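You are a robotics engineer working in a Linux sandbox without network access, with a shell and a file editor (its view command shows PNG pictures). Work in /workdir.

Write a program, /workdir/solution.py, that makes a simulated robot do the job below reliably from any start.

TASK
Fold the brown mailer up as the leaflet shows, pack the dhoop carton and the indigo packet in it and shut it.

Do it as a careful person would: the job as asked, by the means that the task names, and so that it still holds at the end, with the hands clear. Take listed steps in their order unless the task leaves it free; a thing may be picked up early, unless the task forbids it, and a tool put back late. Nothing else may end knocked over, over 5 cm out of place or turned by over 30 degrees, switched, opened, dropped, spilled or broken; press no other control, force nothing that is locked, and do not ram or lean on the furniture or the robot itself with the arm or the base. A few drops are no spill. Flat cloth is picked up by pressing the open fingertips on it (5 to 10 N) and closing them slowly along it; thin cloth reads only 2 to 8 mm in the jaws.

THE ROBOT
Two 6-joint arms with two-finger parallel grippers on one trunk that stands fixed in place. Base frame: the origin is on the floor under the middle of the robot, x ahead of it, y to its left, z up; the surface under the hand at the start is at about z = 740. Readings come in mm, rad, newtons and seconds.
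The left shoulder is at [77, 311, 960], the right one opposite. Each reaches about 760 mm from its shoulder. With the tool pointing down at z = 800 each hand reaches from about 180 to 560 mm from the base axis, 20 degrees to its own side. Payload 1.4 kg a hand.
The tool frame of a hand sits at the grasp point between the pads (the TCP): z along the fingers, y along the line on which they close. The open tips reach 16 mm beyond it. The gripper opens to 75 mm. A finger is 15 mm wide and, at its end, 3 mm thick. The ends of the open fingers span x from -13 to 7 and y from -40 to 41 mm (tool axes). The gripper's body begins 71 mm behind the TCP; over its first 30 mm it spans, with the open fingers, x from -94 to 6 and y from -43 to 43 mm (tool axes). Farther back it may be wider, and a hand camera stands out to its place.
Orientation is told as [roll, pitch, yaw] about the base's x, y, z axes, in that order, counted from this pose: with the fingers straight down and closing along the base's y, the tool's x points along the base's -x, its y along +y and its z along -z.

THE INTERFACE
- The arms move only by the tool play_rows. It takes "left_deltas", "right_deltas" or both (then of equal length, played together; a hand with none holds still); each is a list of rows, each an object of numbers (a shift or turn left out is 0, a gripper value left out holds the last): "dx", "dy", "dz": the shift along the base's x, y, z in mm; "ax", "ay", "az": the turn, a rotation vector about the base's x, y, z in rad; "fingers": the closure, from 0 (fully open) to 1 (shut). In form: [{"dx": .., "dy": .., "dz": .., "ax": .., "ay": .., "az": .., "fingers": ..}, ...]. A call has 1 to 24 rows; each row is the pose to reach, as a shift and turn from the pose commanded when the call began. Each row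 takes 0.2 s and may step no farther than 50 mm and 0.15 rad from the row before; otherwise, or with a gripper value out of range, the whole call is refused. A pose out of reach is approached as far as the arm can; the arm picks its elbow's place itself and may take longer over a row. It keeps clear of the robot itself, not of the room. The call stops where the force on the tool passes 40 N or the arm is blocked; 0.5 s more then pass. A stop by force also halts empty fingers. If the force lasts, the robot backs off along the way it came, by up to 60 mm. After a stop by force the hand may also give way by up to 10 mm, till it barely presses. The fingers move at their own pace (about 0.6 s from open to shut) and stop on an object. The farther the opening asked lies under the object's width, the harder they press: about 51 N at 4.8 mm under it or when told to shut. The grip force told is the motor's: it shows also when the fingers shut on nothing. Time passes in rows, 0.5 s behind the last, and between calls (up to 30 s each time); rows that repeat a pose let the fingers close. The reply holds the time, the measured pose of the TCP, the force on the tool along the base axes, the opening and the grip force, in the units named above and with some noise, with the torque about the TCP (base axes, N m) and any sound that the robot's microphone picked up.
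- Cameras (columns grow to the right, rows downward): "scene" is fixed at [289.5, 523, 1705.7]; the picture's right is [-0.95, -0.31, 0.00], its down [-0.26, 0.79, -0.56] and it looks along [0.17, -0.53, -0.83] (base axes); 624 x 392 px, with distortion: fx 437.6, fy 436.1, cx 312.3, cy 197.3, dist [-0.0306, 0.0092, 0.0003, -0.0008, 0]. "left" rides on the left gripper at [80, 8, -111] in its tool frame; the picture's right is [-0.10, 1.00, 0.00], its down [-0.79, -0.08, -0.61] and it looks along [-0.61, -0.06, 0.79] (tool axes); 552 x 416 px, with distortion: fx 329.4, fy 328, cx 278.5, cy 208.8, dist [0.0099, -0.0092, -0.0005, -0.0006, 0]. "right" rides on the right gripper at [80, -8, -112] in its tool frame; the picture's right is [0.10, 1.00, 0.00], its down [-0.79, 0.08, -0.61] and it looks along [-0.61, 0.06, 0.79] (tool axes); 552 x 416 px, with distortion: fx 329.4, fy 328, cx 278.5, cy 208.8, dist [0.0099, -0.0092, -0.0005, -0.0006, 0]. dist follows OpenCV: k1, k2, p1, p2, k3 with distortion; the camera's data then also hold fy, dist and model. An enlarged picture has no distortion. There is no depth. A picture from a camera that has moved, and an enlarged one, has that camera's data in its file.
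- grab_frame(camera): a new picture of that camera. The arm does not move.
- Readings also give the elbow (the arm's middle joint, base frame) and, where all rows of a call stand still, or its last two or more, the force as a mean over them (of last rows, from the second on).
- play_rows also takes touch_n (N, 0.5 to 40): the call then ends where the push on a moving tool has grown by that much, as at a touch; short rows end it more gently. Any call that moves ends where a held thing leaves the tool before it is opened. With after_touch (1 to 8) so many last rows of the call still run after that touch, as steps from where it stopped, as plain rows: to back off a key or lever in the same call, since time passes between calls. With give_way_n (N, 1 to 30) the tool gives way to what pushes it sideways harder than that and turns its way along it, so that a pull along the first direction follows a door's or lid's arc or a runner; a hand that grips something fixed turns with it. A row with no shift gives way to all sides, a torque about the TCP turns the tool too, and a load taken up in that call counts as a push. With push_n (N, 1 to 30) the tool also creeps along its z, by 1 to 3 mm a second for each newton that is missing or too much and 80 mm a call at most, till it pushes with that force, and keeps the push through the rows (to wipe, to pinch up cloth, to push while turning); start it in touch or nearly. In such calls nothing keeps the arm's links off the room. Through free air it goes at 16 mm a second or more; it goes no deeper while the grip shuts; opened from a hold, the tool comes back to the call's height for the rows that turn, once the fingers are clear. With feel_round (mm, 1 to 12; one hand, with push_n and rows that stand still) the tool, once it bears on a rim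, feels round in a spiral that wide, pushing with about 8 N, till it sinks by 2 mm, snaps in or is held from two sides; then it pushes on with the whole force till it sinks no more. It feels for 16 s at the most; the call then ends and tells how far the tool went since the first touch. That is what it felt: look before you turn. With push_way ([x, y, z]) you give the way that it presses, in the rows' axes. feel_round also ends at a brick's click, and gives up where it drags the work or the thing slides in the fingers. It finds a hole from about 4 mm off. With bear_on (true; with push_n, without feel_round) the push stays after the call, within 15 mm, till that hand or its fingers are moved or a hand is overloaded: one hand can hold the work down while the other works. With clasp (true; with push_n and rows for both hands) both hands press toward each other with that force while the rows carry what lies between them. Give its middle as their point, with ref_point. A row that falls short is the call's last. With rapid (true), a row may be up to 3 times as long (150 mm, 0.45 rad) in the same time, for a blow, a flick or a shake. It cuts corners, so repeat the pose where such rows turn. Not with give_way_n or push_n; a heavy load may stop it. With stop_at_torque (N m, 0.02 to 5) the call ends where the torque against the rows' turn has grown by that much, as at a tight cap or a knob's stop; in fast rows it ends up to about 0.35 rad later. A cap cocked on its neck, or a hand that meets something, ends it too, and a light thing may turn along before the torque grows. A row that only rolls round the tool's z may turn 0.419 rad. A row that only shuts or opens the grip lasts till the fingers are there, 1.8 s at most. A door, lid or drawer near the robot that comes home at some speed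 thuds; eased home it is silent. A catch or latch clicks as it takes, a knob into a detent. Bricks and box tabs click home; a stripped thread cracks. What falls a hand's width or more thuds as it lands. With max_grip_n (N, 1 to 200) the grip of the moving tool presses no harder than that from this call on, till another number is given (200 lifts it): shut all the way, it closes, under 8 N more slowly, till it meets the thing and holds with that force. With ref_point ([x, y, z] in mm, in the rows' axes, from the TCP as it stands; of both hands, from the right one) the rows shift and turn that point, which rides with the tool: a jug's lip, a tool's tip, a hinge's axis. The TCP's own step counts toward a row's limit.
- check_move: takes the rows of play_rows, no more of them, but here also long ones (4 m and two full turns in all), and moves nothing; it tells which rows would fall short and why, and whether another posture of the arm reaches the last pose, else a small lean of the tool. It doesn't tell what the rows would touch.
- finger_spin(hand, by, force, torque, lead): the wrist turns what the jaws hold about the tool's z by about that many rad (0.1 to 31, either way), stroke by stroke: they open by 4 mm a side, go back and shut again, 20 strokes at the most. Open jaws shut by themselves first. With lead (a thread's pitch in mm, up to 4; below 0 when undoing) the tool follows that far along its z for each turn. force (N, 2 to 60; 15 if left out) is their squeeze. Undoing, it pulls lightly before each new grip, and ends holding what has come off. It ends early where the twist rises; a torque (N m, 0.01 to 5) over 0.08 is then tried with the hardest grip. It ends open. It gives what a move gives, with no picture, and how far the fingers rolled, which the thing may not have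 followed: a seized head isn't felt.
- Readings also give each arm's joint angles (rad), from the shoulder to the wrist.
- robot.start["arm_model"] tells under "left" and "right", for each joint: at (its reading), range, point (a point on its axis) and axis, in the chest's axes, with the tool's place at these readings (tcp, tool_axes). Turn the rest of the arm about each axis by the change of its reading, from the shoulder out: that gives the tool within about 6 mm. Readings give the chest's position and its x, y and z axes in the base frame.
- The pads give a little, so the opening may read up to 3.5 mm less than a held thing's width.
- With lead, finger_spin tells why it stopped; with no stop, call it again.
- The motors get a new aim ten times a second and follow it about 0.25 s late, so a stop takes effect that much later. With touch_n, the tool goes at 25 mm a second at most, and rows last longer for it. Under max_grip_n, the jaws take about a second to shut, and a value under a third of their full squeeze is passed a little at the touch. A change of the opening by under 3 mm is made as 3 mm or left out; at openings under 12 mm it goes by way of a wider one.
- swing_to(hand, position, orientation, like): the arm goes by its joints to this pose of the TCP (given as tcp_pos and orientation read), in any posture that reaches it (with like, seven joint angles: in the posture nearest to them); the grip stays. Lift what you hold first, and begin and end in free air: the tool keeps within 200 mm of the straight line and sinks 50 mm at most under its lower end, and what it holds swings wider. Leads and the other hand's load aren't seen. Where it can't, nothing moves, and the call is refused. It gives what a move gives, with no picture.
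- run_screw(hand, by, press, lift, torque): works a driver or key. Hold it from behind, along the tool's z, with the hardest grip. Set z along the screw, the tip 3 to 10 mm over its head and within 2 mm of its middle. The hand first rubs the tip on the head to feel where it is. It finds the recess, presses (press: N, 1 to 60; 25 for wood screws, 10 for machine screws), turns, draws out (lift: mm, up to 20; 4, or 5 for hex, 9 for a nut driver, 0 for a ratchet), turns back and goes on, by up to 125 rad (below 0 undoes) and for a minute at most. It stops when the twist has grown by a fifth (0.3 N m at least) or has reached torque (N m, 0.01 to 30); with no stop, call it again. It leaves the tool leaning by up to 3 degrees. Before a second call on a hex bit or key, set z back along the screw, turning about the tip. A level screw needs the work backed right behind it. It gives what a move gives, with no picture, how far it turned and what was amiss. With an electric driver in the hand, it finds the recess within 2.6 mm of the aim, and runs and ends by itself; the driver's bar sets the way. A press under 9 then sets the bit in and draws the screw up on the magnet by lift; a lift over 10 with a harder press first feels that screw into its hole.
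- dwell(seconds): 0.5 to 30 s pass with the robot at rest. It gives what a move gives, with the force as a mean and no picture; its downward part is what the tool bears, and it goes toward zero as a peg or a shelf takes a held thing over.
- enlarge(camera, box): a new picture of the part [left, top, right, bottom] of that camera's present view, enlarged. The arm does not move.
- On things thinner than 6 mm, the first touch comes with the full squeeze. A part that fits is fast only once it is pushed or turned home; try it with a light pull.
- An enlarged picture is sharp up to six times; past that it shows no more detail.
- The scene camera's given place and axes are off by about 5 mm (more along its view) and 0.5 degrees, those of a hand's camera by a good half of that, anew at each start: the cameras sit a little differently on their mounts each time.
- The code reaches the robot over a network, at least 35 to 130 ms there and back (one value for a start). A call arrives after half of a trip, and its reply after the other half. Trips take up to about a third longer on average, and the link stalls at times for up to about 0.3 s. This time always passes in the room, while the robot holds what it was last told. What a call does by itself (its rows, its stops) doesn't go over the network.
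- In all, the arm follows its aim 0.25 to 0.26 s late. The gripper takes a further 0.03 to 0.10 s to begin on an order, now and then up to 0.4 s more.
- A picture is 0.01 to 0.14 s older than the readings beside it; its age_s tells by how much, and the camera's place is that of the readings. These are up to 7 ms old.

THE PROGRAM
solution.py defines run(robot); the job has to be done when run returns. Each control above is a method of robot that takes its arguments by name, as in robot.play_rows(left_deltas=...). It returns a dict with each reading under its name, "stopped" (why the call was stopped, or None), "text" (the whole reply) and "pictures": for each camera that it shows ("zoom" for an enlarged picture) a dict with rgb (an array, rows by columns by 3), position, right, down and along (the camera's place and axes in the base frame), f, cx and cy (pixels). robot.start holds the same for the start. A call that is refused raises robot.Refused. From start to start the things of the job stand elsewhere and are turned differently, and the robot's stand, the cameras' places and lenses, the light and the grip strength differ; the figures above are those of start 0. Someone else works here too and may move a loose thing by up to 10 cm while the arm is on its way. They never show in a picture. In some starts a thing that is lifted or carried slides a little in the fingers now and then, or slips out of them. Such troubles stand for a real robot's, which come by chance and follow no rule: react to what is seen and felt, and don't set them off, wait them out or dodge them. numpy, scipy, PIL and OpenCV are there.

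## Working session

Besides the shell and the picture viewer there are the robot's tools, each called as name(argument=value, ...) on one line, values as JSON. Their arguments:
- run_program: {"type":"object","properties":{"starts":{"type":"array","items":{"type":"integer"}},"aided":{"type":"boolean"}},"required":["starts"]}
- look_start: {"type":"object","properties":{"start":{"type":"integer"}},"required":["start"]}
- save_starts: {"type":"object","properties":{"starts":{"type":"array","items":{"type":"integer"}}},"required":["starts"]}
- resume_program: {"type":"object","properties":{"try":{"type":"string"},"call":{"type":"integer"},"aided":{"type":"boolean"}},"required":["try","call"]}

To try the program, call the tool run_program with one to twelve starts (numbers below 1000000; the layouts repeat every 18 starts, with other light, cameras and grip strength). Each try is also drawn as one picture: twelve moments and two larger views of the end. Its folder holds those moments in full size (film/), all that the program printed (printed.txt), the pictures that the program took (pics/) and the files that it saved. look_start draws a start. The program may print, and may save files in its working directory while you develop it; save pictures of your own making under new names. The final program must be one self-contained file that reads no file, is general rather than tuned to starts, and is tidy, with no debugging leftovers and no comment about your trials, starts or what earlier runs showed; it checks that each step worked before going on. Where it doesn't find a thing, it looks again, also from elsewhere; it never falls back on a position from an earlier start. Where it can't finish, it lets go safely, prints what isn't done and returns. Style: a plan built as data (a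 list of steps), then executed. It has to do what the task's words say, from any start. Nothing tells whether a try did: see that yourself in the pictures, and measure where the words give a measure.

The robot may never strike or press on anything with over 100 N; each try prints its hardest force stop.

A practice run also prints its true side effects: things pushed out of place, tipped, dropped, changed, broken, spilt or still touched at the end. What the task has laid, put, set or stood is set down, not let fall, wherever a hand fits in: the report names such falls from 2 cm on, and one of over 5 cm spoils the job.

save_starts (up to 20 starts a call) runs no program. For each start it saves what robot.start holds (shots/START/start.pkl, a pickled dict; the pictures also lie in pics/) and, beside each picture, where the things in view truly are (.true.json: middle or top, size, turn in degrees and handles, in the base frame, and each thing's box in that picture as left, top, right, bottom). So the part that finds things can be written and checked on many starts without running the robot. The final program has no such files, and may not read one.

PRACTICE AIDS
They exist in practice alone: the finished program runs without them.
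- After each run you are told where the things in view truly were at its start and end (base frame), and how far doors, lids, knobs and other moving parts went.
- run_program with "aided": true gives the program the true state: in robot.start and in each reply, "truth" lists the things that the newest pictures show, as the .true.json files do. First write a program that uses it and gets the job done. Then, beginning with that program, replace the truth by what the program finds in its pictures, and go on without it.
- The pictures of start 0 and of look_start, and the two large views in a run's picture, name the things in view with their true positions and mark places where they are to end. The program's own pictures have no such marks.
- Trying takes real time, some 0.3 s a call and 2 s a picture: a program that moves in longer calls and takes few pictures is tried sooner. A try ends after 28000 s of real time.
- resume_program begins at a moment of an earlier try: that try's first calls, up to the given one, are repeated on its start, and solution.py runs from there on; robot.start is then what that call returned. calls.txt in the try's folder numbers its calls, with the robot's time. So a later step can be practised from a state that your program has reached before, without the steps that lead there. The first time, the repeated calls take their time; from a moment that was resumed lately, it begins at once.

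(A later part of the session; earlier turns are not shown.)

```bash
cd /workdir; cat src/f_job.py src/g_survey.py src/h_walls.py
```

```text
# ---------------------------------------------------------------------------------------------------
# What the steps share
# ---------------------------------------------------------------------------------------------------

CAMERA_DOUBT = (1, 1, 1, 0.004, 0.004, 0.004)
AJAR = 36          # the opening with which a panel is met and left
FLAP_REST, FLAP_HELD = 34, 66


def over(box, point, turn, opening=None, force=(0, 0, 0), contact=(0, 0, 0)):
    """An aim that is given in the mailer's level frame."""
    axes = box.ground[:3, :3]
    return Aim(apply(box.ground, point), axes @ turn, opening, axes @ force, contact)


def by_faces(box, panel, spot, along, across, opening=0, down=0):
    """The aim that has a panel between the pads. The spot and the directions are those on the flat blank."""
    return Aim(box.point(panel, *spot), box.axes(panel) @ pointing((*along, 0), (*across, 0)), opening, -down * Z)


def by_side_flap(box, side, angle, opening=0, down=0, tilt=5):
    """The aim that has a side's inner wall between the pads, folded by `angle` from the outer wall."""
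    sign = SIDES[side]
    return by_faces(box.but(side, top=0, inner=angle), f'{side}_inner', (0, sign * (INNER_V + 42)),
                    (sin(tilt), -sign * cos(tilt)), (-1, 0), opening, down)


def way_to_flap(box, side, tilt):
    """Five aims: steep open jaws come in along a side flap, then shut as they lift it."""
    angle, flap = box[f'{side}_top'] + box[f'{side}_inner'], f'{side}_inner'
    meeting = replace(by_side_flap(box, side, 58, AJAR + 2, tilt=tilt),
                      point=by_side_flap(box, side, max(36, angle + 3)).point)
    outside = meeting.point + 50 * SIDES[side] * box.axes(flap)[:, 1]
    return [replace(meeting, point=outside + 25 * box.axes('floor')[:, 2]), replace(meeting, point=outside), meeting,
            by_side_flap(box, side, 58, tilt=tilt), by_side_flap(box, side, FLAP_HELD, down=2, tilt=tilt)]


class Eyes:
    """Turns the hand cameras' pictures into views."""

    def __init__(self, robot, hands):
        self.robot, self.hands = robot, hands
        self.told = {side: np.linalg.inv(arm.tool) @ camera_pose(robot.start['pictures'][side])
                     for side, arm in hands.arms.items()}
        self.mounts = dict(self.told)

    def view(self, side):
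        picture = self.robot.grab_frame(camera=side)['pictures'][side]
        arm = self.hands.arms[side]
        joints, _ = arm.inverse(camera_pose(picture) @ np.linalg.inv(self.told[side]), self.hands.joints(side))
        view = View(picture, arm.forward(joints + arm.offsets) @ self.mounts[side],
                    self.hands.parts(side)[:-3] + self.hands.parts(OTHER[side]))
        view.joints = joints
        return view


class Job:
    """What is known about the things, and the acts that several steps use."""

    def __init__(self, robot):
        self.hands = Hands(robot)
        self.eyes = Eyes(robot, self.hands)
        self.box = Shape.flat(x=400)
        self.room = None     # the least and the greatest x of the blank as found: so much of the table is free
        self.lane = None     # the y at which the mailer is folded
        self.holds = {}      # for each hand that holds the mailer, its pose in the frame of the floor
        self.latched = set()
        self.items = {}      # where each item was seen last
        self.packed = []
        self.attempt = 0     # how often the present step has been tried before

    def look(self, expected=None, sides=SIDES, **doubts):
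        """Fits the mailer to new pictures from where the hands are."""
        expected = expected or self.box
        views = [self.eyes.view(side) for side in sides]
        doubts = dict(x=10, y=10, yaw=4) | {name: 8 for name in CREASES if expected[name]} | doubts
        fit = self.fit(views, expected, expected, doubts)
        if fit.quality < 0.6:
            doubts |= dict(x=100, y=100, yaw=30)
            fit = max(fit, self.fit(views, scan_table(views, expected, 120), expected, doubts), key=lambda f: f.quality)
        if fit.quality < 0.4:
            raise Trouble('the mailer is not to be made out')
        self.box = fit.shape
        return fit

    @staticmethod
    def fit(views, start, expected, doubts):
        shape, _ = search_shape(views, start, expected, doubts, (16, 8, 4, 2))
        return fit_edges([copy(view) for view in views], shape, expected, doubts, CAMERA_DOUBT)

    def look_over(self, expected=None, **doubts):
        """Takes the free hands up to where they see all of the mailer, and looks."""
        middle = apply(self.box.ground, (10, 0, 30))
        self.hands.travel({side: lookout(side, middle) for side in SIDES if side not in self.holds})
        return self.look(expected, **doubts)

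    def held(self, box, side, down=0):
        """The aim of a holding hand that has the mailer's floor where `box` has it."""
        tool = box.frame('floor') @ self.holds[side]
        return Aim(tool[:3, 3], tool[:3, :3], 0, -down * Z)

    def note_hold(self, side):
        self.holds[side] = np.linalg.inv(self.box.frame('floor')) @ self.hands.tool(side)

    def hold_flaps(self, sides, tilt=None):
        """Grips side flaps by their faces, which holds the whole mailer."""
        box, ways = self.box, {}
        for side in [side for side in sides if side not in self.holds]:
            tilts = [tilt] if tilt else (5, -10, 20, -20, 30, -30, 40)
            way = partial(way_to_flap, box, side)
            ways[side] = way(self.hands.arms[side].easiest(tilts, way))
        if not ways:
            return
        self.hands.travel({side: way[0] for side, way in ways.items()})
        self.hands.move({side: way[1:3] for side, way in ways.items()}, step=25)
        self.hands.move({side: way[3:] for side, way in ways.items()}, step=8, rest=3)
        self.hands.check_grip(ways)
        for side, way in ways.items():
            self.holds[side] = np.linalg.inv(box.frame('floor')) @ way[-1].pose
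            self.box = self.box.but(side, top=0, inner=FLAP_HELD)

    def let_flaps_go(self, sides):
        ways = {}
        for side in [side for side in sides if side in self.holds]:
            tilt = np.degrees(np.arcsin(self.holds.pop(side)[0, 2]))
            self.box = self.box.but(side, inner=FLAP_REST)
            ways[side] = way_to_flap(self.box, side, tilt)[::-1]
        if ways:
            self.hands.move({side: way[2:3] for side, way in ways.items()}, step=8)
            self.hands.move({side: way[3:] for side, way in ways.items()}, step=25, rest=0)

    def carry(self, shapes, down=0, step=40):
        """Takes the mailer through the given places with the hands that hold it."""
        self.hands.move({side: [self.held(box, side, down) for box in shapes] for side in self.holds}, step)
        self.hands.check_grip(self.holds)
        self.box = shapes[-1]


# ---------------------------------------------------------------------------------------------------
# Steps: finding the blank
# ---------------------------------------------------------------------------------------------------

def sight_blank(job, side, blank):
    """Looks at the flat blank with one camera, whose pose may be far off. None if it doesn't show well."""
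    view = job.eyes.view(side)
    for reach in (0, 200):
        start = scan_table([view], blank, reach) if reach else blank
        shape, _ = search_shape([view], start, start, dict(x=30, y=30, yaw=8), (16, 8, 4, 2))
        fitted = copy(view)
        fit = fit_edges([fitted], shape, shape, {}, (30, 30, 30, 0.1, 0.1, 0.1))
        if fit.quality > 0.7 and fit.seen.sum() > 60:
            return Sighting(side, view.joints, fitted, shape, fit.information)
    return None


def varied_lookouts(arm, side, blank, count):
    """Easy lookouts on the blank whose postures differ as much as can be."""
    far = blank.outline()[:, 0].max()
    choices = []
    for lean, ahead, spin in product((0, 25, 50), (-20, 5, 30), (-70, -25, 20, 65, 110)):
        aim = lookout(side, blank.point('floor', 20, 40 * SIDES[side]), 300, lean, ahead, spin)
        x, _, z = apply(aim.pose, np.vstack(hand_parts(WIDEST))).T
        if z.min() > TABLE + 75 and x.max() < far - 30 and arm.room(aim) > 12:
            choices.append((aim, arm.posture_for(aim)[0]))
    chosen = choices[:1]
    while len(chosen) < min(count, len(choices)):
        chosen.append(max(choices, key=lambda a: min(np.linalg.norm(a[1] - b[1]) for b in chosen)))
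    return [aim for aim, _ in sorted(chosen, key=lambda choice: choice[1][5])]


def stand_by(side):
    return Aim(vec(330, 400 * SIDES[side], TABLE + 210), hand_turn(side), WIDEST)


def calibrate(job):
    """Finds the blank, and from many views of it the true angles of the joints and places of the cameras."""
    hands, blank, sightings = job.hands, job.box, []
    for side in SIDES:
        for y in (0, 150, -150):
            hands.travel({side: lookout(side, vec(blank['x'], blank['y'] + y, TABLE), 400),
                          OTHER[side]: stand_by(OTHER[side])})
            if sighting := sight_blank(job, side, blank):
                break
        else:
            raise Trouble('the blank is not to be seen')
        blank = sighting.blank
        sightings.append(sighting)
        for aim in varied_lookouts(hands.arms[side], side, blank, 8):
            hands.travel({side: aim}, rest=3)
            sightings += filter(None, [sight_blank(job, side, blank)])
        hands.travel({side: stand_by(side)})
    offsets, mounts, job.box, errors = solve_calibration(hands.arms, job.eyes.told, sightings)
    agreeing = [each.side for each, error in zip(sightings, errors) if error < 7]
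    if min(map(agreeing.count, SIDES)) < 6 or len(agreeing) < len(sightings) - 2:
        raise Trouble('the views of the blank do not agree')
    for side in SIDES:
        hands.arms[side].offsets, job.eyes.mounts[side] = offsets[side], mounts[side]
    x = job.box.outline()[:, 0]
    job.room, job.lane = (x.min(), x.max()), min(0, job.box['y'] / 2)


# ---------------------------------------------------------------------------------------------------
# Steps: the front and back walls and their ears
# ---------------------------------------------------------------------------------------------------

SETTING_TIME = 13    # seconds for which a crease is held


def placed(job, x, **changes):
    """The mailer square to the robot and as near to `x` as the free part of the table allows."""
    box = job.box.but(x=0, y=job.lane, yaw=0, z=0, roll=0, pitch=0).but(**changes)
    nearest = job.room[0] + 35 + FLOOR_U * np.interp(box['pitch'], (0, 25), (1, -1))
    return box.but(x=max(nearest, min(x, job.room[1] + 15 - box.outline()[:, 0].max())))


def way_between(box, place):
    return [box.but(**{name: box[name] + (place[name] - box[name]) * share for name in ('x', 'y', 'yaw')})
            for share in np.linspace(0, 1, 5)]


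def lies_at(box, place, within):
    return np.hypot(box['x'] - place['x'], box['y'] - place['y']) < within and abs(box['yaw']) < within / 3


def raise_side_flaps(job):
    """Squeezes the blank between two fingertips, so that its side flaps rise and can be gripped.
    The lowest corner of each fingertip leads, since it has only the card's edge to bear on."""
    hands, root, top = job.hands, 161, 80
    length, first_lean = END_V - root, (5, 10, 0)[job.attempt % 3]

    def tip(side, ahead, out, height, lean=first_lean, inward=0, down=0):
        sign, leading = SIDES[side], np.sign(ahead)
        return over(job.box, (0, sign * out, height), hand_turn(side, lean, ahead, 12 * leading), WIDEST,
                    (0, -sign * inward, -down), (5 * leading, 38 * sign, TIP))

    def tips(path):
        return {side: [tip(side, aheads[side], *each) for each in path] for side in SIDES}

    def on_arc(angle, force=9):
        slant, lean = angle - min(angle / 2, 20), min(first_lean + angle / 2, 15 + angle / 5)
        return root + length * cos(angle), length * sin(angle), lean, force * cos(slant), force * sin(slant)

    job.look_over()
    hover, beside, away = (END_V + 14, 80), (END_V + 14, 8), (END_V + 15, 110, 20)
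    aheads = {side: hands.arms[side].easiest((10, -10, 20, -20), lambda ahead: [
        tip(side, ahead, *each) for each in (beside, on_arc(top), away)]) for side in SIDES}
    hands.travel({side: tip(side, aheads[side], *hover) for side in SIDES})
    job.look()
    hands.move(tips([hover, beside]), rest=0)
    hands.move(tips([(out, 0, first_lean, inward, 4) for out, inward in ((END_V + 12, 0), (END_V, 2), (END_V, 8))]), step=8)
    hands.move(tips([on_arc(angle) for angle in np.linspace(0, top, 8)[1:]]), step=16)
    hands.move(tips([on_arc(top, 0), (END_V + 15, 70, 25), away]), step=20)
    job.look_over(job.box.but(left_inner=25, right_inner=25), left_inner=15, right_inner=15)


def side_flaps_raised(job):
    return all(job.box[f'{side}_top'] + job.box[f'{side}_inner'] > 14 for side in SIDES)


def bring_to_place(job):
    job.hold_flaps(SIDES)
    job.carry(way_between(job.box, placed(job, 340))[1:], step=15)
    job.let_flaps_go(SIDES)
    job.look_over()


def crease_back_wall(job):
    """Tips the floor up about the back crease, while the table keeps the back wall and the lid down."""
    job.hold_flaps(SIDES, tilt=15)
    job.carry([placed(job, 340 - 1.6 * angle, pitch=angle, back=angle) for angle in np.linspace(0, 68, 8)], down=3)
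    job.hands.wait(10)
    job.carry([placed(job, x, pitch=angle, back=angle) for x, angle in ((275, 56), (345, 45))], down=1.5)


def fold_front_wall(job):
    """The right hand offers the front wall to the left, which folds it till its ears meet the side walls."""
    hands = job.hands

    def by_wall(box, opening=0, down=0):
        return by_faces(box, 'front', (-FLOOR_U - 54, 36), (cos(36), -sin(36)), Y[:2], opening, down)

    def tipped(front):
        pitch = max(0, 45 * (1 - front / 88))
        return placed(job, 345, front=front, pitch=pitch, back=max(pitch, 30))

    job.hold_flaps(['right'], tilt=15)
    job.carry([tipped(job.box['front'])], down=1)
    job.let_flaps_go(['left'])
    hands.move({'left': [by_wall(job.box, 52).backed(70), by_wall(job.box, 52)]})
    hands.pinch(['left'])
    shapes = [tipped(front) for front in np.linspace(job.box['front'], 88, 5)]
    hands.move({'left': [by_wall(box, down=2.5) for box in shapes], 'right': [job.held(box, 'right', 2) for box in shapes]})
    box = job.box = shapes[-1]
    hands.move({'left': [by_wall(box.but(front=front), down=2.5) for front in (105, 125, 141)]})
    hands.wait(SETTING_TIME)
    hands.move({'left': [by_wall(box.but(front=front), down=1) for front in (120, 100, 84)]}, rest=0)
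    hands.set_jaws(['left'], AJAR)
    hands.move({'left': [by_wall(box.but(front=84), AJAR).backed(70)]})
    job.look_over(box.but(front=82))


def fold_back_wall(job):
    """The left hand folds the back wall by the lid, which it also bends back out of the way."""
    hands = job.hands

    def by_wing(box, opening=0, back=0):
        aim = by_faces(box, 'left_wing', (180, 104 + back), (-cos(62), -sin(62)), (-1, 0), opening)
        if opening:     # open jaws come in steeper than the lid stands, to keep the wrist off the table
            aim.turn = about(box.ground[:3, 1], min(0, box['back'] + box['lid'] - box['pitch'] - 77)) @ aim.turn
        return aim

    def shaped(back, lid, pitch=0):
        """`lid` counts from the table."""
        return placed(job, 385, back=back, lid=lid - back + pitch, pitch=pitch)

    def pressing(back, lid, down):
        box = shaped(back, lid)
        return by_wing(box).pushing(-down * Z, box.point('back', LID_U, 70, 0))

    job.hold_flaps(['right'], tilt=15)
    back, tip = job.box['back'], min(0, job.box['back'] + job.box['lid'] - 68)
    job.carry([placed(job, 385)], step=12)
    hands.travel({'left': over(job.box, (0, 220, 220), hand_turn('left', 30, 0, -40), 71, contact=(0, 0, TIP))})
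    job.carry([placed(job, 385, pitch=pitch) for pitch in (tip / 2, tip)], down=1, step=20)
    hands.move({'left': [by_wing(job.box, 71, back=62), by_wing(job.box, 71)]})
    hands.move({'left': [by_wing(job.box)]})
    hands.check_grip(['left'])
    shapes = [shaped(back + (max(back, 76) - back) * share, 68 + 16 * share, tip * (1 - share))
              for share in np.linspace(0, 1, 4)]
    hands.move({'left': [replace(by_wing(box), force=-0.5 * Z) for box in shapes],
                'right': [job.held(box, 'right', 1) for box in shapes]})
    job.box = shapes[-1]
    job.let_flaps_go(['right'])
    hands.move({'left': [replace(by_wing(shaped(back, lid)), force=-down * Z)
                         for back, lid, down in ((90, 99, 1.5), (105, 113, 2.5), (120, 123, 3))]})
    hands.move({'left': [pressing(*each) for each in ((132, 130, 5), (141, 132, 9), (141, 120, 14), (141, 105, 15),
                                                      (141, 88, 15), (141, 70, 15))]}, step=15)
    hands.wait(SETTING_TIME)
    hands.move({'left': [pressing(*each) for each in ((141, 85, 8), (120, 75, 3), (100, 70, 1), (90, 70, 0))]})
    hands.move({'left': [by_wing(shaped(90, 70), WIDEST)] * 2 + [by_wing(shaped(90, 70), WIDEST, back=62)]}, step=20)
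    job.look_over(job.box.but(back=80, lid=-36, left_back_ear=-8, right_back_ear=-8))


def fold_ear(job, side, wall):
    """Swings an ear in by its faces, while the other hand holds the mailer."""
    hands, sign, ear = job.hands, SIDES[side], f'{side}_{wall}_ear'
    spot, along, across = {'back': ((FLOOR_U + 47, 126 * sign), (-cos(35), -sin(35) * sign), (0, sign)),
                           'front': ((-FLOOR_U - 48, 126 * sign), (1, 0), (0, -sign))}[wall]

    def by_ear(angle, opening=0, upright=88):
        return by_faces(job.box.but(**{ear: angle, wall: upright}), ear, spot, along, across, opening)

    if OTHER[side] not in job.holds:
        job.hold_flaps([OTHER[side]])
        job.let_flaps_go([side])
        job.look_over()
    first, resting = max(job.box[ear], 0 if wall == 'back' else 12), job.box[wall] + 3
    hands.travel({side: by_ear(first, 30, resting).backed(75)})
    hands.move({side: [by_ear(first, 30, resting)]})
    hands.move({side: [by_ear(first)]})
    hands.check_grip([side])
    hands.move({side: [by_ear(angle) for angle in np.linspace(first, 146, 8)]})
    hands.wait(SETTING_TIME)
    hands.move({side: [by_ear(115), by_ear(88, upright=resting)]}, rest=0)
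    hands.set_jaws([side], 30)
    hands.move({side: [by_ear(88, 30, resting).backed(70)]})
    job.look_over(job.box.but(**{ear: 86}))
```

```bash
cd /workdir; cat src/i_sides.py src/j_pack.py
```

```text
# ---------------------------------------------------------------------------------------------------
# Steps: the side walls
# ---------------------------------------------------------------------------------------------------

LOOSE = 13    # the opening that keeps a double wall together but leaves the ears in it free


def at_ears(box, side, height, opening=0, force=(0, 0, 0)):
    """The aim that has a side's two ears between the fingers."""
    ends = [box.point(f'{side}_{wall}_ear', u, 141.5 * SIDES[side]) for wall, u in (('front', -100), ('back', 100))]
    middle = apply(np.linalg.inv(box.ground), ends)[:, 0].mean()
    return over(box, (middle, 91.5 * SIDES[side], height), hand_turn(side, 0, 22), opening, force, (0, 0, TIP))


def draw_ears_down(job, side, goal, loosen=()):
    """Pinches a side's two ears lightly and draws them down to the floor, which stands the front and back walls
    up to about `goal`. A hand in `loosen` keeps the ears only until they are pinched."""
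    hands, box, floor = job.hands, job.box, 2 * HALF_CARD
    start = at_ears(box, side, floor + np.clip(1.4 * (goal - (box['front'] + box['back']) / 2), 2, 15), 26)
    hands.move({side: [start]}, step=20, rest=2)
    hands.insist(side, start)
    hands.set_jaws([side], 2.2, grip=6, rest=8)     # asked to shut all the way, they would squeeze thin card fully
    hands.check_grip([side])
    for hand in loosen:
        hands.set_jaws([hand], LOOSE, rest=3)
    end = at_ears(box, side, floor, force=(-3, 0, -7))     # the lid makes the back wall the heavier one
    hands.move({side: [end]}, step=5, rest=2)
    hands.insist(side, end, Y + Z)
    job.look(box.but(front=min(goal, 89), back=min(goal, 89)), front=3, back=3)
    if max(job.box['front'], job.box['back']) > goal + 3.5:
        end = at_ears(box, side, floor + 3.5, force=(-3, 0, -3))
        hands.move({side: [end]}, step=5, rest=2)
        hands.insist(side, end, Y + Z, within=1)
    hands.set_jaws([side], 0, grip=30, rest=3)
    job.note_hold(side)


def clamp_ears(job, side):
    """Holds the front and back walls nearly upright, but not so far in that they are in the inner wall's way."""
    job.hands.travel({side: at_ears(job.box, side, 110, 26)})
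    job.hands.move({side: [at_ears(job.box, side, 70, 26)]}, rest=0)
    draw_ears_down(job, side, 87)


def astride(box, side, u, height, ahead, opening, down=0):
    """The aim that has a side's double wall between the fingers."""
    return over(box, (u, EAR_V * SIDES[side], height), hand_turn(side, 0, ahead), opening, -down * Z, (0, 0, TIP))


def hold_wall(job, side):
    aim = astride(job.box, side, 10, 36, 30, AJAR)
    job.hands.travel({side: astride(job.box, side, 0, 110, 30, AJAR)})
    job.hands.move({side: [aim]}, step=25)
    job.hands.pinch([side], 6, 12, grip=30)
    job.note_hold(side)


def lift_off(job, side):
    """Lets go of what a hand holds from above."""
    job.holds.pop(side, None)
    job.hands.release(side, 24)
    here = job.hands.here(side)
    job.hands.move({side: [replace(here, point=here.point + rise * Z) for rise in (6, 100)]}, step=25)


def raise_outer_wall(job, side):
    """Pulls the outer wall up by the inner one, so that it keeps standing far enough to be pushed."""
    hands, sign = job.hands, SIDES[side]

    def by_flap(outer, inner, lift=0, inward=0, opening=0):
        """`inner` counts from the table; the forces act along the outer wall's normal and toward its crease."""
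        force = (0, -sign * (lift * sin(outer) + inward * cos(outer)), lift * cos(outer) - inward * sin(outer))
        aim = by_side_flap(job.box.but(side, outer=outer), side, inner - outer, opening)
        return replace(aim, force=job.box.ground[:3, :3] @ force)

    job.hold_flaps([side])
    hands.move({side: [by_flap(*each) for each in ((4, 65, 0, 2), (10, 78, 0, 4), (25, 88, 1, 4), (45, 95, 1, 3),
                                                   (68, 100, 1.5, 2), (90, 105, 1.7, 4))]}, step=15)
    hands.wait(5)
    hands.move({side: [by_flap(70, 92, 0.7), by_flap(46, 78)]}, rest=0)
    del job.holds[side]
    hands.set_jaws([side], 52)
    hands.move({side: [by_flap(46, 78, opening=52).backed(55)]})
    job.look_over(job.box.but(side, outer=39, inner=34))


def roll_inner_wall(job, side):
    """One finger stands the outer wall up, breaks the top crease over the ears and rolls the inner wall in.
    It ends with the double wall pinched."""
    hands, sign, box = job.hands, SIDES[side], job.box

    def finger_on_inner(outer, top, inner, reach, lean, opening, force=0, slant=0, gap=0):
        """The tip of the inner finger on the inner wall, `reach` from its crease, pushing `slant` off downward."""
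        point = box.but(side, outer=outer, top=top, inner=inner).point(f'{side}_inner', -8, sign * (INNER_V + reach), -gap)
        aim = over(box, Z, hand_turn(side, lean, 12), opening, force * vec(0, -sign * sin(slant), -cos(slant)),
                   (0, -sign * (opening / 2 + 1), TIP))
        return replace(aim, point=point)

    def play(path, step):
        hands.move({side: [finger_on_inner(*each) for each in path]}, step)

    hands.travel({side: over(box, (-8, 220 * sign, 140), hand_turn(side, 30, 12), 52, contact=(0, 0, TIP))})
    hands.move({side: [over(box, (-8, 220 * sign, 55), hand_turn(side, 35, 12), 52, contact=(0, 0, TIP)),
                       finger_on_inner(40, 0, 32, 12, 35, 52, gap=22), finger_on_inner(42, 0, 32, 10, 35, 52, gap=3)]},
               step=25, rest=0)
    play([(60, 0, 29, 10, 35, 52, 0.7, 90), (75, 0, 29, 10, 35, 52, 1, 80), (88, 0, 30, 10, 35, 52, 1.5, 70)], 12)
    for top, inner, force, slant in ((12, 60, 8, 35), (20, 60, 12, 30), (40, 55, 13, 25), (65, 50, 12, 18), (85, 45, 12, 12)):
        play([(90, top, inner, 10, 35, 52, force, slant)], 6)
    play([(90, 60, 40, 10, 35, 52, 3, 35), (90, 55, 35, 20, 35, 52, 2, 40), (90, 55, 40, 30, 35, 50, 2, 30)], 6)
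    for each in ((65, 55, 34, 28, 40), (80, 60, 38, 20, 32), (88, 70, 42, 12, 24), (90, 83, 44, 5, 17)):
        play([(90, *each, 2)], 6)
    hands.move({side: [astride(box, side, -8, 26, 12, 0)]}, step=6, rest=4, max_grip_n=200)
    hands.check_grip([side], 6, 12)
    job.look(box.but(side, outer=90, top=65, inner=115))
    job.note_hold(side)


def press_tabs_home(job, side):
    """With the double wall loosely between the fingers, the palm presses its tabs into their slots.
    Tabs that stand beside the slots are slid into them by shutting the jaws."""
    hands, box = job.hands, job.box

    def palm(height, down):
        return astride(box, side, 25, height, 45, None).pushing(-down * Z, apply(box.ground, (-33, EAR_V * SIDES[side], 68)))

    hands.set_jaws([side], LOOSE, rest=3)
    hands.move({side: [palm(30, 0)]}, step=8)
    hands.move({side: [palm(23, 3), palm(20, 8), palm(17, 14)]}, step=6, rest=2)
    if hands.clicks < 2:
        hands.set_jaws([side], 0, grip=30, rest=5)
        hands.set_jaws([side], LOOSE, rest=3)
    hands.move({side: [palm(14, 21)]}, step=6, rest=2)
    hands.move({side: [palm(24, 0), astride(box, side, 10, 36, 30, LOOSE)]}, step=15)


def fold_side(job, side):
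    hands, other = job.hands, OTHER[side]
    if other in job.latched:
        hold_wall(job, other)
    else:
        job.hold_flaps([side])
        job.look_over()
        clamp_ears(job, other)
    raise_outer_wall(job, side)
    hands.clicks = 0
    roll_inner_wall(job, side)
    for attempt in range(5):
        if attempt % 2 and other not in job.latched:
            hands.set_jaws([side], 0)
            hands.release(other, 26)
            job.box = job.box.but(front=84, back=84)
            draw_ears_down(job, other, 92, loosen=[side])
        press_tabs_home(job, side)
        if hands.clicks >= 2:
            break
    else:
        raise Trouble('the tabs did not click home')
    job.latched.add(side)
    for hand in (other, side):
        lift_off(job, hand)
    job.look_over(job.box.but(side, top=87, inner=93))


# ---------------------------------------------------------------------------------------------------
# Steps: the things to be packed
# ---------------------------------------------------------------------------------------------------

GENTLE = 8       # the grip on an item
HOVER = 120      # the distance from which an item is looked at before and after it is handled
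PLAIN_GRASPS = [(flip, ahead, 0) for ahead in (15, 0, 30, 45) for flip in (0, 180)]
SKEW_GRASPS = [(flip, ahead, lean) for lean in (0, 10, -10, 20, -20) for ahead in (0, 15, 30, -15, -30) for flip in (0, 180)]


def by_sides(place, grasp, opening=None, rise=0):
    """The aim that has an item's long sides between the fingertips."""
    flip, ahead, lean = grasp
    turn = place[:3, :3] @ about(Z, flip) @ about(X, lean) @ about(Y, -ahead) @ DOWN
    return Aim(apply(place, (0, 0, 7 + rise)), turn, opening, contact=(0, 0, TIP))


def way_to_item(place, grasp):
    return [by_sides(place, grasp, WIDEST).backed(distance) for distance in (HOVER, 0)]


def turned_like(place, other):
    """The same place of an item, with its ends named so that they point as in another."""
    return place if place[:3, 0] @ other[:3, 0] > 0 else place @ pose(about(Z, 180))


def nearer_hand(job, point):
    return 'left' if point[1] > job.lane else 'right'


def easy_to_pack(job, place):
    arm = job.hands.arms[nearer_hand(job, place[:3, 3])]
    return any(min(map(arm.room, way_to_item(place, grasp))) > 4 for grasp in PLAIN_GRASPS)


def clearance(job, points):
    """How far some points stay from where the blank and the hands on it will be during the folding."""
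    box, place = job.box, placed(job, 340)
    body, flaps, hands = (-128, 295, 148), (-64, 64, 236), (-50, 75, 275)       # least u, greatest u, greatest |v|
    zones = [(box, hands), (place, hands), (place.but(x=place['x'] + 45), hands)]
    zones += product(way_between(box, place), (body, flaps))
    gaps = []
    for shape, (near, far, wide) in zones:
        u, v, _ = apply(np.linalg.inv(shape.ground), points).T
        gaps.append(np.max([near - u, u - far, np.abs(v) - wide], axis=0).min(axis=0))
    return np.min(gaps, axis=0)


def look_at(job, spot):
    """A view of a spot on the table, from a camera that is clear of the shelf under the shoulders."""
    side = nearer_hand(job, spot)
    aims = [lookout(side, spot, *choice) for choice in product((380, 310), (10, 30, -10, -30), (10, 25, -10), (0, -50, 50))]
    aims = [replace(aim, contact=aim.contact + 40 * X) for aim in aims]
    aims = [aim for aim in aims if apply(aim.pose, CAMERA)[0] > SHELF_FRONT + 25]
    job.hands.travel({side: job.hands.arms[side].easiest(aims, lambda aim: [aim]), OTHER[side]: stand_by(OTHER[side])})
    return job.eyes.view(side)


def spots_on(side):
    return [vec(x, y * SIDES[side], TABLE) for y in (300, 120) for x in (450, 520, 380, 590, 310, 240)]


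def find_item(job, item):
    """Searches the table for an item, first where it was seen last."""
    last = [job.items[item][:3, 3]] if item in job.items else []
    for spot in last + spots_on(item.side) + spots_on(OTHER[item.side]):
        place = find_in_view(look_at(job, spot), item, TABLE)
        if place is not None and (np.abs(place[:3, 3] - spot) < (130, 300, 50)).all():
            job.items[item] = place
            return place
    raise Trouble(f'the {item.name} is not to be seen')


def pick_up(job, item, grasps):
    """Grips an item once a close look has shown that it still lies where it did. Returns hand and grasp."""
    hands = job.hands
    for _ in range(4):
        place = job.items[item]
        side = nearer_hand(job, place[:3, 3])
        grasp = hands.arms[side].easiest(grasps, partial(way_to_item, place))
        hands.travel({side: way_to_item(place, grasp)[0], OTHER[side]: stand_by(OTHER[side])}, rest=3)
        seen = find_in_view(job.eyes.view(side), item, TABLE)
        if seen is None:
            seen = find_item(job, item)
        job.items[item] = seen = turned_like(seen, place)
        if np.abs(item.corners(seen) - item.corners(place)).max() < 20:
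            break
    else:
        raise Trouble(f'the {item.name} does not show in one place')
    aim = by_sides(seen, grasp, WIDEST)
    hands.move({side: [aim.backed(45)]}, rest=0)
    hands.move({side: [aim]}, step=15, rest=2)
    hands.insist(side, aim)
    hands.pinch([side], item.size[1] - 6, item.size[1] + 4, GENTLE)
    return side, grasp


def put_down(job, item, side, grasp, place):
    """Lowers the held item to `place`, and draws the fingers up along it."""
    hands, width = job.hands, item.size[1]
    hands.move({side: [by_sides(place, grasp, rise=12)]}, step=20, rest=2)
    hands.check_grip([side], width - 6, width + 4)
    hands.move({side: [by_sides(place, grasp)]}, step=6, rest=2)
    hands.insist(side, by_sides(place, grasp), within=1.5)
    hands.set_jaws([side], width + 7, rest=2)
    hands.move({side: [by_sides(place, grasp, rise=rise) for rise in (25, 100)]}, step=20, rest=0)
    job.items[item] = place


def free_places(job, item, side):
    """Places for an item on the bare table: first those out of the way, the nearest of them ahead."""
    here, grown = job.items[item], replace(item, size=np.add(item.size, 36))
    places = [pose(about(Z, turn) @ here[:3, :3], (x, job.lane + SIDES[side] * y, TABLE))
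              for turn, x, y in product((0, 30, -30, 60, -60), range(300, 600, 15), range(180, 480, 15))]
    bare = np.zeros((len(places), 49))
    for spot in spots_on(side)[:3]:
        view = look_at(job, spot)
        points = np.array([grown.footprint(place) for place in places])
        bare += sample(bare_table(view), view.project(points.reshape(-1, 3))[0].reshape(-1, 49, 2))
    footprints = np.array([item.footprint(place) for place in places])
    x = footprints[..., 0]
    usable = (bare.min(axis=1) > 0.5) & (x.min(axis=1) > job.room[0] + 20) & (x.max(axis=1) < job.room[1] + 10)
    merits = np.minimum(clearance(job, footprints), 20) - 0.03 * np.abs(footprints - item.footprint(here)).max(axis=(1, 2))
    return [places[index] for index in np.argsort(-merits) if usable[index] and merits[index] > -10]


def set_aside(job, item):
    """Moves an item to a better place, if it is in the way or hard to take and there is one."""
    hands, here = job.hands, find_item(job, item)
    if easy_to_pack(job, here) and clearance(job, item.footprint(here)) > 0:
        return
    places = free_places(job, item, nearer_hand(job, here[:3, 3]))
    if not places:
        return
    side, grasp = pick_up(job, item, PLAIN_GRASPS + SKEW_GRASPS)
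    here = job.items[item]
    places = [turned_like(place, here) for place in places]
    place = next((place for place in places
                  if hands.arms[side].room(by_sides(place, grasp)) > 4 and easy_to_pack(job, place)), here)
    hands.move({side: [by_sides(each, grasp, rise=22) for each in (here, place)]}, step=25, rest=0)
    put_down(job, item, side, grasp, place)
    find_item(job, item)


def pack(job, item):
    """Lays an item crosswise into the middle of the mailer, on top of what is there."""
    hands, level = job.hands, 2 * HALF_CARD + sum(each.size[2] for each in job.packed)
    if not easy_to_pack(job, find_item(job, item)):
        set_aside(job, item)
    side, grasp = pick_up(job, item, PLAIN_GRASPS)
    sign, width = SIDES[side], item.size[1]
    place = job.box.ground @ pose(about(Z, grasp[0] - 90 * sign), level * Z)
    above = by_sides(place, grasp, rise=88 - level)
    hands.move({side: [by_sides(job.items[item], grasp, rise=88)]}, step=25, rest=0)
    hands.check_grip([side], width - 6, width + 4)
    hands.travel({side: replace(above, point=above.point + 210 * sign * job.box.ground[:3, 1])}, rest=0)
    hands.check_grip([side], width - 6, width + 4)
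    hands.move({side: [above]}, step=30, rest=2)
    hands.check_grip([side], width - 6, width + 4)
    hands.insist(side, above, within=1.5)
    put_down(job, item, side, grasp, place)
    hands.move({side: [by_sides(place, (grasp[0], 12, 0), WIDEST).backed(HOVER + 20)]}, rest=3)
    seen = find_in_view(job.eyes.view(side), item, TABLE + level)
    job.look_over()
    if seen is not None and np.abs(apply(np.linalg.inv(job.box.ground), item.corners(seen))[:, :2] / (44, 68)).max() < 1:
        job.packed.append(item)
```

```bash
cd /workdir; cat src/k_lid.py src/z_plan.py; cat dev/wrap.py; cat b; cat dev/x3.py
```

```text
# ---------------------------------------------------------------------------------------------------
# Steps: the lid
# ---------------------------------------------------------------------------------------------------

def on_lid(box, side, s, v, off=0):
    """The point `s` from the lid's crease and `v` to a side, `off` the lid toward its inside."""
    return box.point('lid', LID_U + s, SIDES[side] * v, HALF_CARD + off)


def along_lid(box, side, slant):
    """The tool's turn in the plane of the lid, pointing in from a side."""
    return box.axes('lid') @ pointing((-cos(slant), -sin(slant) * SIDES[side], 0), -X)


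def by_lid_edge(box, side, opening=0, force=(0, 0, 0)):
    return Aim(on_lid(box, side, 68, 84), along_lid(box, side, 76), opening, force)


def by_folded_wing(box, side, opening=0, force=(0, 0, 0)):
    return Aim(on_lid(box, side, 58, 56, 1.5), along_lid(box, side, 74), opening, force, (0, 0, TIP))


def behind_wing(box, side, angle, opening, force=0, reach=35, gap=0):
    """The tip of the finger that is on the lid's inside, on the outside of a wing."""
    wing, turn = f'{side}_wing', along_lid(box, side, 74)
    box = box.but(**{wing: angle})
    return Aim(box.point(wing, LID_U + 58, SIDES[side] * (WING_V + reach), -1 - gap), turn, opening,
               force * box.axes(wing)[:, 2], (0, np.sign(turn[:, 1] @ box.axes('lid')[:, 2]) * (opening / 2 + 1), TIP))


def fold_wing(job, side, holder):
    """Sweeps a wing over and pinches it to the lid, while the other hand takes up the push."""
    hands, box = job.hands, job.box
    hands.travel({side: behind_wing(box, side, 0, 55, reach=80, gap=20)})
    hands.move({side: [behind_wing(box, side, 0, 55, gap=15)]})
    for path in (((0, 55, 1), (20, 55, 3.5), (45, 55, 3.5)), ((70, 55, 3), (95, 55, 3), (120, 52, 3)),
                 ((140, 38, 2), (160, 24, 1))):
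        sweep = [behind_wing(box, side, *each) for each in path]
        hands.move({side: sweep, OTHER[side]: [holder.pushing(holder.force - 0.6 * aim.force, aim.point) for aim in sweep]},
                   step=12)
    hands.move({side: [by_folded_wing(box, side)]}, rest=4)
    hands.check_grip([side], 3.2, 10)
    job.box = box.but(side, wing=172)


def fold_wings(job):
    hands, box = job.hands, job.box

    def standing(angle):
        return box.but(lid=angle - box['back'])

    def meeting(angle):
        return replace(by_lid_edge(standing(55), 'right', 60), turn=along_lid(standing(angle), 'right', 76))

    hands.travel({'right': meeting(76).backed(72)})
    hands.move({'right': [meeting(70)]})
    hands.move({'right': [by_lid_edge(standing(64), 'right')]}, rest=3)
    hands.check_grip(['right'])
    hands.move({'right': [by_lid_edge(standing(angle), 'right', force=-Z) for angle in (74, 84, 94)]})
    job.box = standing(94)
    fold_wing(job, 'left', by_lid_edge(job.box, 'right', force=-0.5 * Z))
    hands.move({'right': [by_lid_edge(job.box, 'right', AJAR)]}, rest=2)
    hands.move({'right': [by_lid_edge(job.box, 'right', AJAR).backed(90)]})
    fold_wing(job, 'right', by_folded_wing(job.box, 'left', force=0 * Z))
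    hands.wait(SETTING_TIME)
    hands.move({'right': [behind_wing(job.box, 'right', *each) for each in ((150, 40), (125, 55), (100, 60))]
                + [behind_wing(job.box, 'right', 100, 60, gap=gap) for gap in (20, 70)]}, step=15)
    job.box = job.box.but(right_wing=103)
    job.note_hold('left')


def shut_lid(job):
    """The left hand brings the lid down by its folded wing, as the right keeps the tuck flap bent in.
    Once the flap is behind the front wall, the right hand takes over."""
    hands, box = job.hands, placed(job, 440, lid=30)

    def behind_flap(lid, flap, reach, force, ahead, gap=0):
        shape = box.but(lid=lid, flap=flap)
        return Aim(shape.point('flap', FLAP_U + reach, 10, HALF_CARD - 5 - gap),
                   box.ground[:3, :3] @ hand_turn('right', 25, ahead), 0, force * shape.axes('flap')[:, 2], (0, 0, TIP))

    def on_top(lid, s, force=0, gap=0):
        shape = box.but(lid=lid)
        return Aim(on_lid(shape, 'right', s, 5, -2 - gap), box.ground[:3, :3] @ hand_turn('right', 15, 15), 0,
                   force * (shape.axes('lid')[:, 2] - Z) / 2, (0, 0, TIP))

    def carrying(lid):
        tool = box.but(lid=lid).frame('lid') @ hold
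        return Aim(tool[:3, 3], tool[:3, :3], 0, -2 * Z)

    hands.move({'left': [by_folded_wing(box.but(lid=lid), 'left', 0, -2 * Z) for lid in (15, 30)],
                'right': [over(box, (0, -200, 200), hand_turn('right', 40, 10), 0, contact=(0, 0, TIP)),
                          over(box, (-20, -130, 250), hand_turn('right', 25, 15), 0, contact=(0, 0, TIP))]}, step=25, rest=3)
    job.look(box, flap=15, lid=2)
    box = job.box
    hold = np.linalg.inv(box.frame('lid')) @ hands.tool('left')
    hands.move({'right': [behind_flap(box['lid'], box['flap'], 46, 0, 15, gap) for gap in (25, 6)]})
    for path in (((30, 15, 46, 4, 15), (30, 35, 46, 6.5, 20)), ((30, 60, 44, 6, 28), (30, 85, 42, 5.5, 36)),
                 ((30, 105, 42, 5, 42), (30, 125, 42, 6.5, 45)), ((40, 128, 42, 7, 50), (50, 128, 40, 7, 55)),
                 ((56, 128, 38, 7, 58), (60, 128, 36, 7, 60)), ((64, 122, 32, 6, 60), (67, 112, 28, 4, 60))):
        sweep = [behind_flap(*each) for each in path]
        hands.move({'right': sweep, 'left': [carrying(each[0]).pushing(-2 * Z - aim.force, aim.point)
                                             for each, aim in zip(path, sweep)]}, step=12)
    hands.move({'right': [behind_flap(67, 100, 28, 0, 60, 15), behind_flap(67, 100, -30, 0, 45, 20), on_top(67, 70, gap=30),
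                          on_top(67, 26, gap=12)], 'left': [carrying(67)] * 4}, step=15)
    hands.move({'right': [on_top(67, 26, 7)]}, step=6)
    del job.holds['left']
    hands.move({'left': [hands.here('left')]}, step=10)
    leaving = hands.here('left', 22)
    leaving = Aim(apply(leaving.pose, TIP * Z), about(box.ground[:3, 0], 12) @ leaving.turn, 22, contact=TIP * Z)
    hands.move({'left': [leaving]}, step=5, rest=2)
    hands.move({'left': [leaving.backed(70), over(box, (0, 220, 150), hand_turn('left', 50, 20), contact=TIP * Z)]}, step=12)
    for lid, force in ((75, 11), (83, 15), (90, 20)):
        hands.move({'right': [on_top(lid, 26, force)]}, step=6)
    hands.move({'right': [on_top(90, 26, gap=25), on_top(90, 92, gap=25)]}, step=20, rest=0)
    hands.move({'right': [on_top(90, 92), on_top(90, 92, 10)]}, step=6, rest=3)
    hands.move({'right': [on_top(90, 92, gap=5), on_top(90, 92, gap=80)]}, step=20)
    job.look_over(box.but(lid=90, flap=90, left_wing=100, right_wing=100))


# ---------------------------------------------------------------------------------------------------
# The plan
# ---------------------------------------------------------------------------------------------------

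ATTEMPTS = 3


@dataclass
class Step:
    name: str
    act: Callable
    done: Callable


def folded(crease, least):
    return lambda job: job.box[crease] > least


def latched(side):
    return lambda job: side in job.latched


def found(item):
    return lambda job: item in job.items


def packed(item):
    return lambda job: item in job.packed


PLAN = [
    Step('find the blank', calibrate, lambda job: job.room is not None),
    *(Step(f'see that the {item.name} is out of the way', partial(set_aside, item=item), found(item))
      for item in (DHOOP, INDIGO)),
    Step('raise the side flaps', raise_side_flaps, side_flaps_raised),
    Step('bring the blank to the work place', bring_to_place, lambda job: lies_at(job.box, placed(job, 340), 18)),
    Step('crease the back wall', crease_back_wall, folded('back', 20)),
    Step('fold up the front wall', fold_front_wall, folded('front', 72)),
    Step('fold up the back wall', fold_back_wall, folded('back', 72)),
    *(Step(f'fold in the {side} {wall} ear', partial(fold_ear, side=side, wall=wall), folded(f'{side}_{wall}_ear', 76))
      for side in SIDES for wall in ('back', 'front')),
    *(Step(f'fold the {side} side wall', partial(fold_side, side=side), latched(side)) for side in SIDES),
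    *(Step(f'pack the {item.name}', partial(pack, item=item), packed(item)) for item in (DHOOP, INDIGO)),
    Step('fold the wings', fold_wings, folded('right_wing', 90)),
    Step('shut the lid', shut_lid, folded('lid', 85)),
]


def let_go(job):
    """Takes the push off both hands, opens them, and draws them back and up."""
    hands = job.hands
    job.holds.clear()
    for side in SIDES:
        hands.release(side, min(WIDEST, max(hands.opening(side) + 8, 24)))
    for side in SIDES:
        here = hands.here(side)
        if here.point[2] < TABLE + 190:
            back = here.backed(70)
            hands.move({side: [back, replace(back, point=back.point + 50 * Z)]}, step=20)


def take_stock(job):
    let_go(job)
    if job.room is not None:
        job.look_over(job.box.but(pitch=0), x=25, y=25, yaw=10, **dict.fromkeys(CREASES, 20))


def carry_out(job, step):
    for job.attempt in range(ATTEMPTS):
        try:
            if job.attempt:
                take_stock(job)
            if not step.done(job):
                step.act(job)
            if step.done(job):
                return True
            print(f'{step.name}: it did not work')
        except (Trouble, job.hands.robot.Refused) as trouble:
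            print(f'{step.name}: {trouble}')
    return False


def run(robot):
    job = Job(robot)
    for index, step in enumerate(PLAN):
        if not carry_out(job, step):
            print('Not done:', '; '.join(each.name for each in PLAN[index:]))
            break
# ======================= development wrapper =======================
import sys as _sys, types as _types, pickle as _pickle, io as _io, os as _os, time as _time, traceback as _tb, base64 as _b64, zlib as _zlib
_m=_types.ModuleType('sol'); _m.__dict__.update(globals()); _sys.modules['sol']=_m
for _c in list(globals().values()):
    if isinstance(_c,type) and _c.__module__==Trouble.__module__ and _c is not Trouble: _c.__module__='sol'
_NAME={'front':'front wall','back':'back wall','lid':'lid','flap':'tuck flap'}; _SH={'front':'F','back':'B','lid':'L','flap':'T'}
for _s in SIDES:
    for _k,_n,_h in(('front_ear','front ear','fe'),('back_ear','back ear','be'),('wing','lid wing','w'),('outer','outer wall','o'),('top','wall top','t'),('inner','inner wall','i')):
        _NAME[f'{_s}_{_k}']=f'{_s} {_n}'; _SH[f'{_s}_{_k}']=_s[0]+_h
def _log(*a):
    open('log.txt','a').write(' '.join(str(np.round(x,1).tolist()) if isinstance(x,(np.ndarray,float,np.floating)) else str(x) for x in a)+'\n')
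def _where():
    f=[x for x in _tb.extract_stack() if x.filename==_tb.extract_stack()[-1].filename and not x.name.startswith(('_','<')) and x.name not in('g','play','move','travel','run','carry_out','look','look_over','set_jaws')]
    return '/'.join(x.name for x in f[-2:])
def print(*a): _log('!!',*a)
class _Proxy:
    def __init__(s,r): s.r=r; s.start=r.start; s.Refused=r.Refused; s.calls=0; s.fresh={}; s.shape=None; s.dry=type(r).__name__=='Fake'
    def __getattr__(s,k):
        f=getattr(s.r,k)
        def g(**kw):
            s.calls+=1; r=f(**kw)
            if k=='grab_frame':
                for t in r.get('truth',[]): s.fresh[t['name'].replace('brown mailer ','').strip('{}')]=t
            else:
                s.fresh={}
                extra=[l for l in r['text'].split('\n') if not l.startswith(('clock','left_','right_','chest','left joints','right joints','stops so far'))]
                if extra and k!='dwell': _log('  >>',s.calls,_where(),' | '.join(extra)[:260])
            return r
        return g
def _true_shape(T,guess):
    H={n:T[k] for n,k in _NAME.items() if k in T}
    if not H: return None
    g=Shape(guess,**{n:t['now'] for n,t in H.items()}); free=PLACE+[n for n in CREASES if n not in H]; free.remove('pitch')
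    def make(x): return g.but(pitch=x[0],**dict(zip(free,x[1:])))
    def err(x):
        s=make(x); e=[(x[1:][5:]-[g[n] for n in free[5:]])*.02,[x[3]*.1]]
        for n,t in H.items():
            p=PANELS[n]; ax=s.axes(n)@(p.outward[1],-p.outward[0],0); o=np.array(p.outline); u=(o[0,0]+o[-1,0])/2 if p.crease[0]==0 else p.crease[0]
            d=s.point(n,u,p.crease[1])-t['pivot']; a=np.array(t['axis']); a=a*np.sign(a@ax)
            if 'ear' in n or 'wing' in n: d=d-ax*(d@ax)
            e+=[d,(ax-a)*100]
        return np.concatenate(e)
    return make(least_squares(err,[g['pitch']+.01]+[g[n] for n in free]).x),set(H)
def _text(s,seen=None,ref=None):
    t='%.0f,%.0f,%.0f y%.1f p%.0f r%.0f '%tuple(s[n] for n in PLACE)
    return t+' '.join('%s=%.0f'%(_SH[n],s[n])+('(%+.0f)'%(ref[n]-s[n]) if ref and abs(ref[n]-s[n])>2.5 else '') for n in CREASES if (abs(s[n])>1.5 or ref and abs(ref[n])>2.5) and (seen is None or n in seen))
def _truth(job,guess):
    r=job.hands.robot; t=_true_shape(r.fresh,Shape(r.shape or guess,**{n:guess[n] for n in PLACE}))
    if t: r.shape=t[0]
    return t
def _spy(job,tag=''):
    r=job.hands.robot
    if r.dry or not OPT.get('spy'): return
    r.grab_frame(camera='scene'); t=_truth(job,job.box)
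    if t:
        s=t[0]; tabs=[f'{h[0]}tab v%.1f z%.1f o%.1f t%.1f'%(*np.abs(apply(np.linalg.inv(s.frame('floor'))@s.frame(h+'_inner'),(0,SIDES[h]*(INNER_V+65.8),1.5))[1:]),s[h+'_outer'],s[h+'_top']) for h in SIDES if s[h+'_inner']+s[h+'_top']>140 and h not in job.latched]
        _log('   spy',tag,*(['F%.1f B%.1f z%.0f r%.0f'%(s['front'],s['back'],s['z'],s['roll'])]+tabs if tabs and OPT.get('tabs') else [_text(*t)]))
_views=[]; _view0=Eyes.view
def _view(s,side):
    v=_view0(s,side); _views.append((s.robot.calls,side,v.camera.copy(),[p.astype('f4') for p in s.hands.parts(side)[:-3]+s.hands.parts(OTHER[side])])); return v
_look0=Job.look
def _look(job,expected=None,*a,**k):
    r=job.hands.robot; expected=expected or job.box; _views.clear(); t0=_time.time(); fit=bad=None
    try: fit=_look0(job,expected,*a,**k)
    except Trouble as e: bad=e
    t=_truth(job,job.box); q='q%.2f n%d'%(fit.quality,fit.seen.sum()) if fit else 'FAILED'
    if t: d=np.linalg.inv(t[0].ground)@job.box.ground; _log(' look',r.calls,_where(),q,'err[%.1f %.1f %.1f]'%(d[0,3],d[1,3],job.box['yaw']-t[0]['yaw']),_text(*t,job.box))
    else: _log(' look',r.calls,_where(),q,'est',_text(job.box))
    _pickle.dump(dict(views=list(_views),expected=dict(expected),doubts=k,where=_where(),got=dict(job.box),truth=t and dict(t[0]),seen=t and t[1],things=r.fresh,holds=list(job.holds)),open('look%04d.pkl'%r.calls,'wb'))
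    if t and OPT.get('truth') and (bad or OPT['truth']>1 or np.hypot(*d[:2,3])>12): _log('  (truth used)'); job.box=Shape(job.box,**{n:t[0][n] for n in['x','y','yaw',*t[1]]}); return fit
    if bad: raise bad
    return fit
_find0=find_in_view
def find_in_view(view,item,level):
    P=_find0(view,item,level); r=_RB[0]; t=r.fresh.get(item.name); s='none'
    if P is not None: s='%.0f,%.0f y%.0f'%(*P[:2,3],np.degrees(np.arctan2(P[1,0],P[0,0])))
    if t: s+=' true %s y%s t%s'%(t['centre'],t.get('yaw'),t.get('tilt'))
    _log(' item',r.calls,_where(),item.name[:5],s); _pickle.dump(dict(view=_views[-1],item=item.name,level=level,got=P,truth=t),open('item%04d.pkl'%r.calls,'wb')); return P
_RB=[]
_play0=Hands.play
def _play(s,stations,*a,**k):
    _play0(s,stations,*a,**k)
    if OPT.get('spy',0)>1 and OPT.get('in','') in _where(): _spy(s.robot.job)
    if OPT.get('moves') and not s.robot.dry: _log('    mv',s.robot.calls,_where(),*[x for h in stations for x in(h[0],apply(np.linalg.inv(s.robot.job.box.ground)@s.tool(h),(0,0,TIP)).round().astype(int),'e',(s.read_pose(h)-s.commanded[h])[:3,3].round().astype(int),'F',np.round(s.readings[h+'_ft_force']).astype(int),'w%.1f g%.0f'%(s.opening(h),s.readings[h+'_grip_force']))])
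_wait0=Hands.wait
def _wait(s,sec): _wait0(s,sec); _spy(s.robot.job,'wait')
Eyes.view,Job.look,Hands.play,Hands.wait=_view,_look,_play,_wait
_solve0=solve_calibration
def solve_calibration(*a):
    r=_solve0(*a); _log(' cal',len(r[3]),r[3],{h:np.degrees(o).round(1).tolist() for h,o in r[0].items()},_text(r[2])); return r
Item.__hash__=lambda s:hash(s.name); Item.__eq__=lambda a,b:a.name==b.name
class _Pk(_pickle.Pickler):
    def persistent_id(s,o): return 'robot' if isinstance(o,_Proxy) else None
_marks={}; _carry0=carry_out; _Job0=Job; _run0=run
class _Stop(BaseException): pass
def carry_out(job,step):
    r=job.hands.robot; r.job=job
    if STATE and not _marks and step.name!=STATE['name']: return True
    f=_io.BytesIO(); job.hands.readings={k:v for k,v in job.hands.readings.items() if k not in('pictures','truth','arm_model')}; _Pk(f).dump((job,r.shape))
    _marks[step.name]=dict(name=step.name,calls=r.calls,job=f.getvalue()); _pickle.dump(_marks,open('state.pkl','wb'))
    if OPT.get('stop') and OPT['stop'] in step.name: raise _Stop
    _log('==',step.name,'call',r.calls,'t=%.0f'%job.hands.readings['clock'],'real %.0f'%(_time.time()-_T0))
    if r.dry: r.r.step=step.name; r.r.job=job
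    return _carry0(job,step)
def Job(robot):
    if not STATE: return _Job0(robot)
    u=_pickle.Unpickler(_io.BytesIO(STATE['job'])); u.persistent_load=lambda p:robot; job,robot.shape=u.load(); robot.calls=STATE['calls']
    job.__dict__={'items':{},'packed':[],**job.__dict__}
    _it={i.name:i for i in(DHOOP,INDIGO)}; job.items={_it[k.name]:v for k,v in job.items.items()}; job.packed=[_it[k.name] for k in job.packed]
    if robot.dry: robot.r.place(job)
    return job
def run(robot):
    global _T0; _T0=_time.time()
    _RB[:]=[_Proxy(robot)]
    try: _run0(_RB[0])
    except _Stop: _log('stopped')
    except Exception as e: _log('CRASH',repr(e),' < '.join('%s:%d'%(x.name,x.lineno) for x in _tb.extract_tb(e.__traceback__)[::-1][:5])); _sys.stdout.write('CRASH')
    _log('end real %.0f'%(_time.time()-_T0))
#!/usr/bin/env python3
"""./b [final] [runs/0xx:step words] [key=value ...]  builds solution.py"""
import sys,glob,pickle,os
os.chdir('/workdir'); src=''.join(open(f).read() for f in sorted(glob.glob('src/[a-z]_*.py'))).rstrip()+'\n'; opt={}; state=None
for a in sys.argv[1:]:
    if '=' in a: k,v=a.split('=',1); opt[k]=int(v) if v.isdigit() else v
    elif ':' in a:
        d,n=a.split(':'); d=glob.glob(d+'*')[0]; state=[m for k,m in pickle.load(open(d+'/state.pkl','rb')).items() if n in k][0]; print('resume',d,state['calls'],state['name'])
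if 'final' not in sys.argv: src+=f'OPT={opt!r}\nSTATE={state!r}\n'+open('dev/wrap.py').read()
open('solution.py','w').write(src)
def _exp(job,side='left'):
    hands=job.hands; d=_pickle.loads(_b64.b64decode(LOOK)); job.box=box=Shape(d); job.note_hold('left'); job.note_hold('right')
    hands.commanded={h:hands.read_pose(h) for h in SIDES}; hands.robot.calls=219
    def palm(height, down):
        return astride(box, side, 25, height, 45, None).pushing(-down * Z, apply(box.ground, (-33, EAR_V * SIDES[side], 68)))
    for w in (10,10.7,9.4,11.4):
        hands.set_jaws([side], 14, rest=3); hands.move({side: [palm(30, 0)]}, step=8); hands.set_jaws([side], w, rest=3)
        hands.move({side: [palm(23, 3), palm(20, 8), palm(17, 14)]}, step=6, rest=2)
        hands.move({side: [palm(14, 21)]}, step=6, rest=2)
        if hands.clicks<2: hands.move({side: [palm(12, 28)]}, step=6, rest=2)
        hands.move({side: [palm(24, 0)]}, step=15)
        if hands.clicks>=2: break
    raise _Stop
[s for s in PLAN if 'left side' in s.name][0].act=_exp
```

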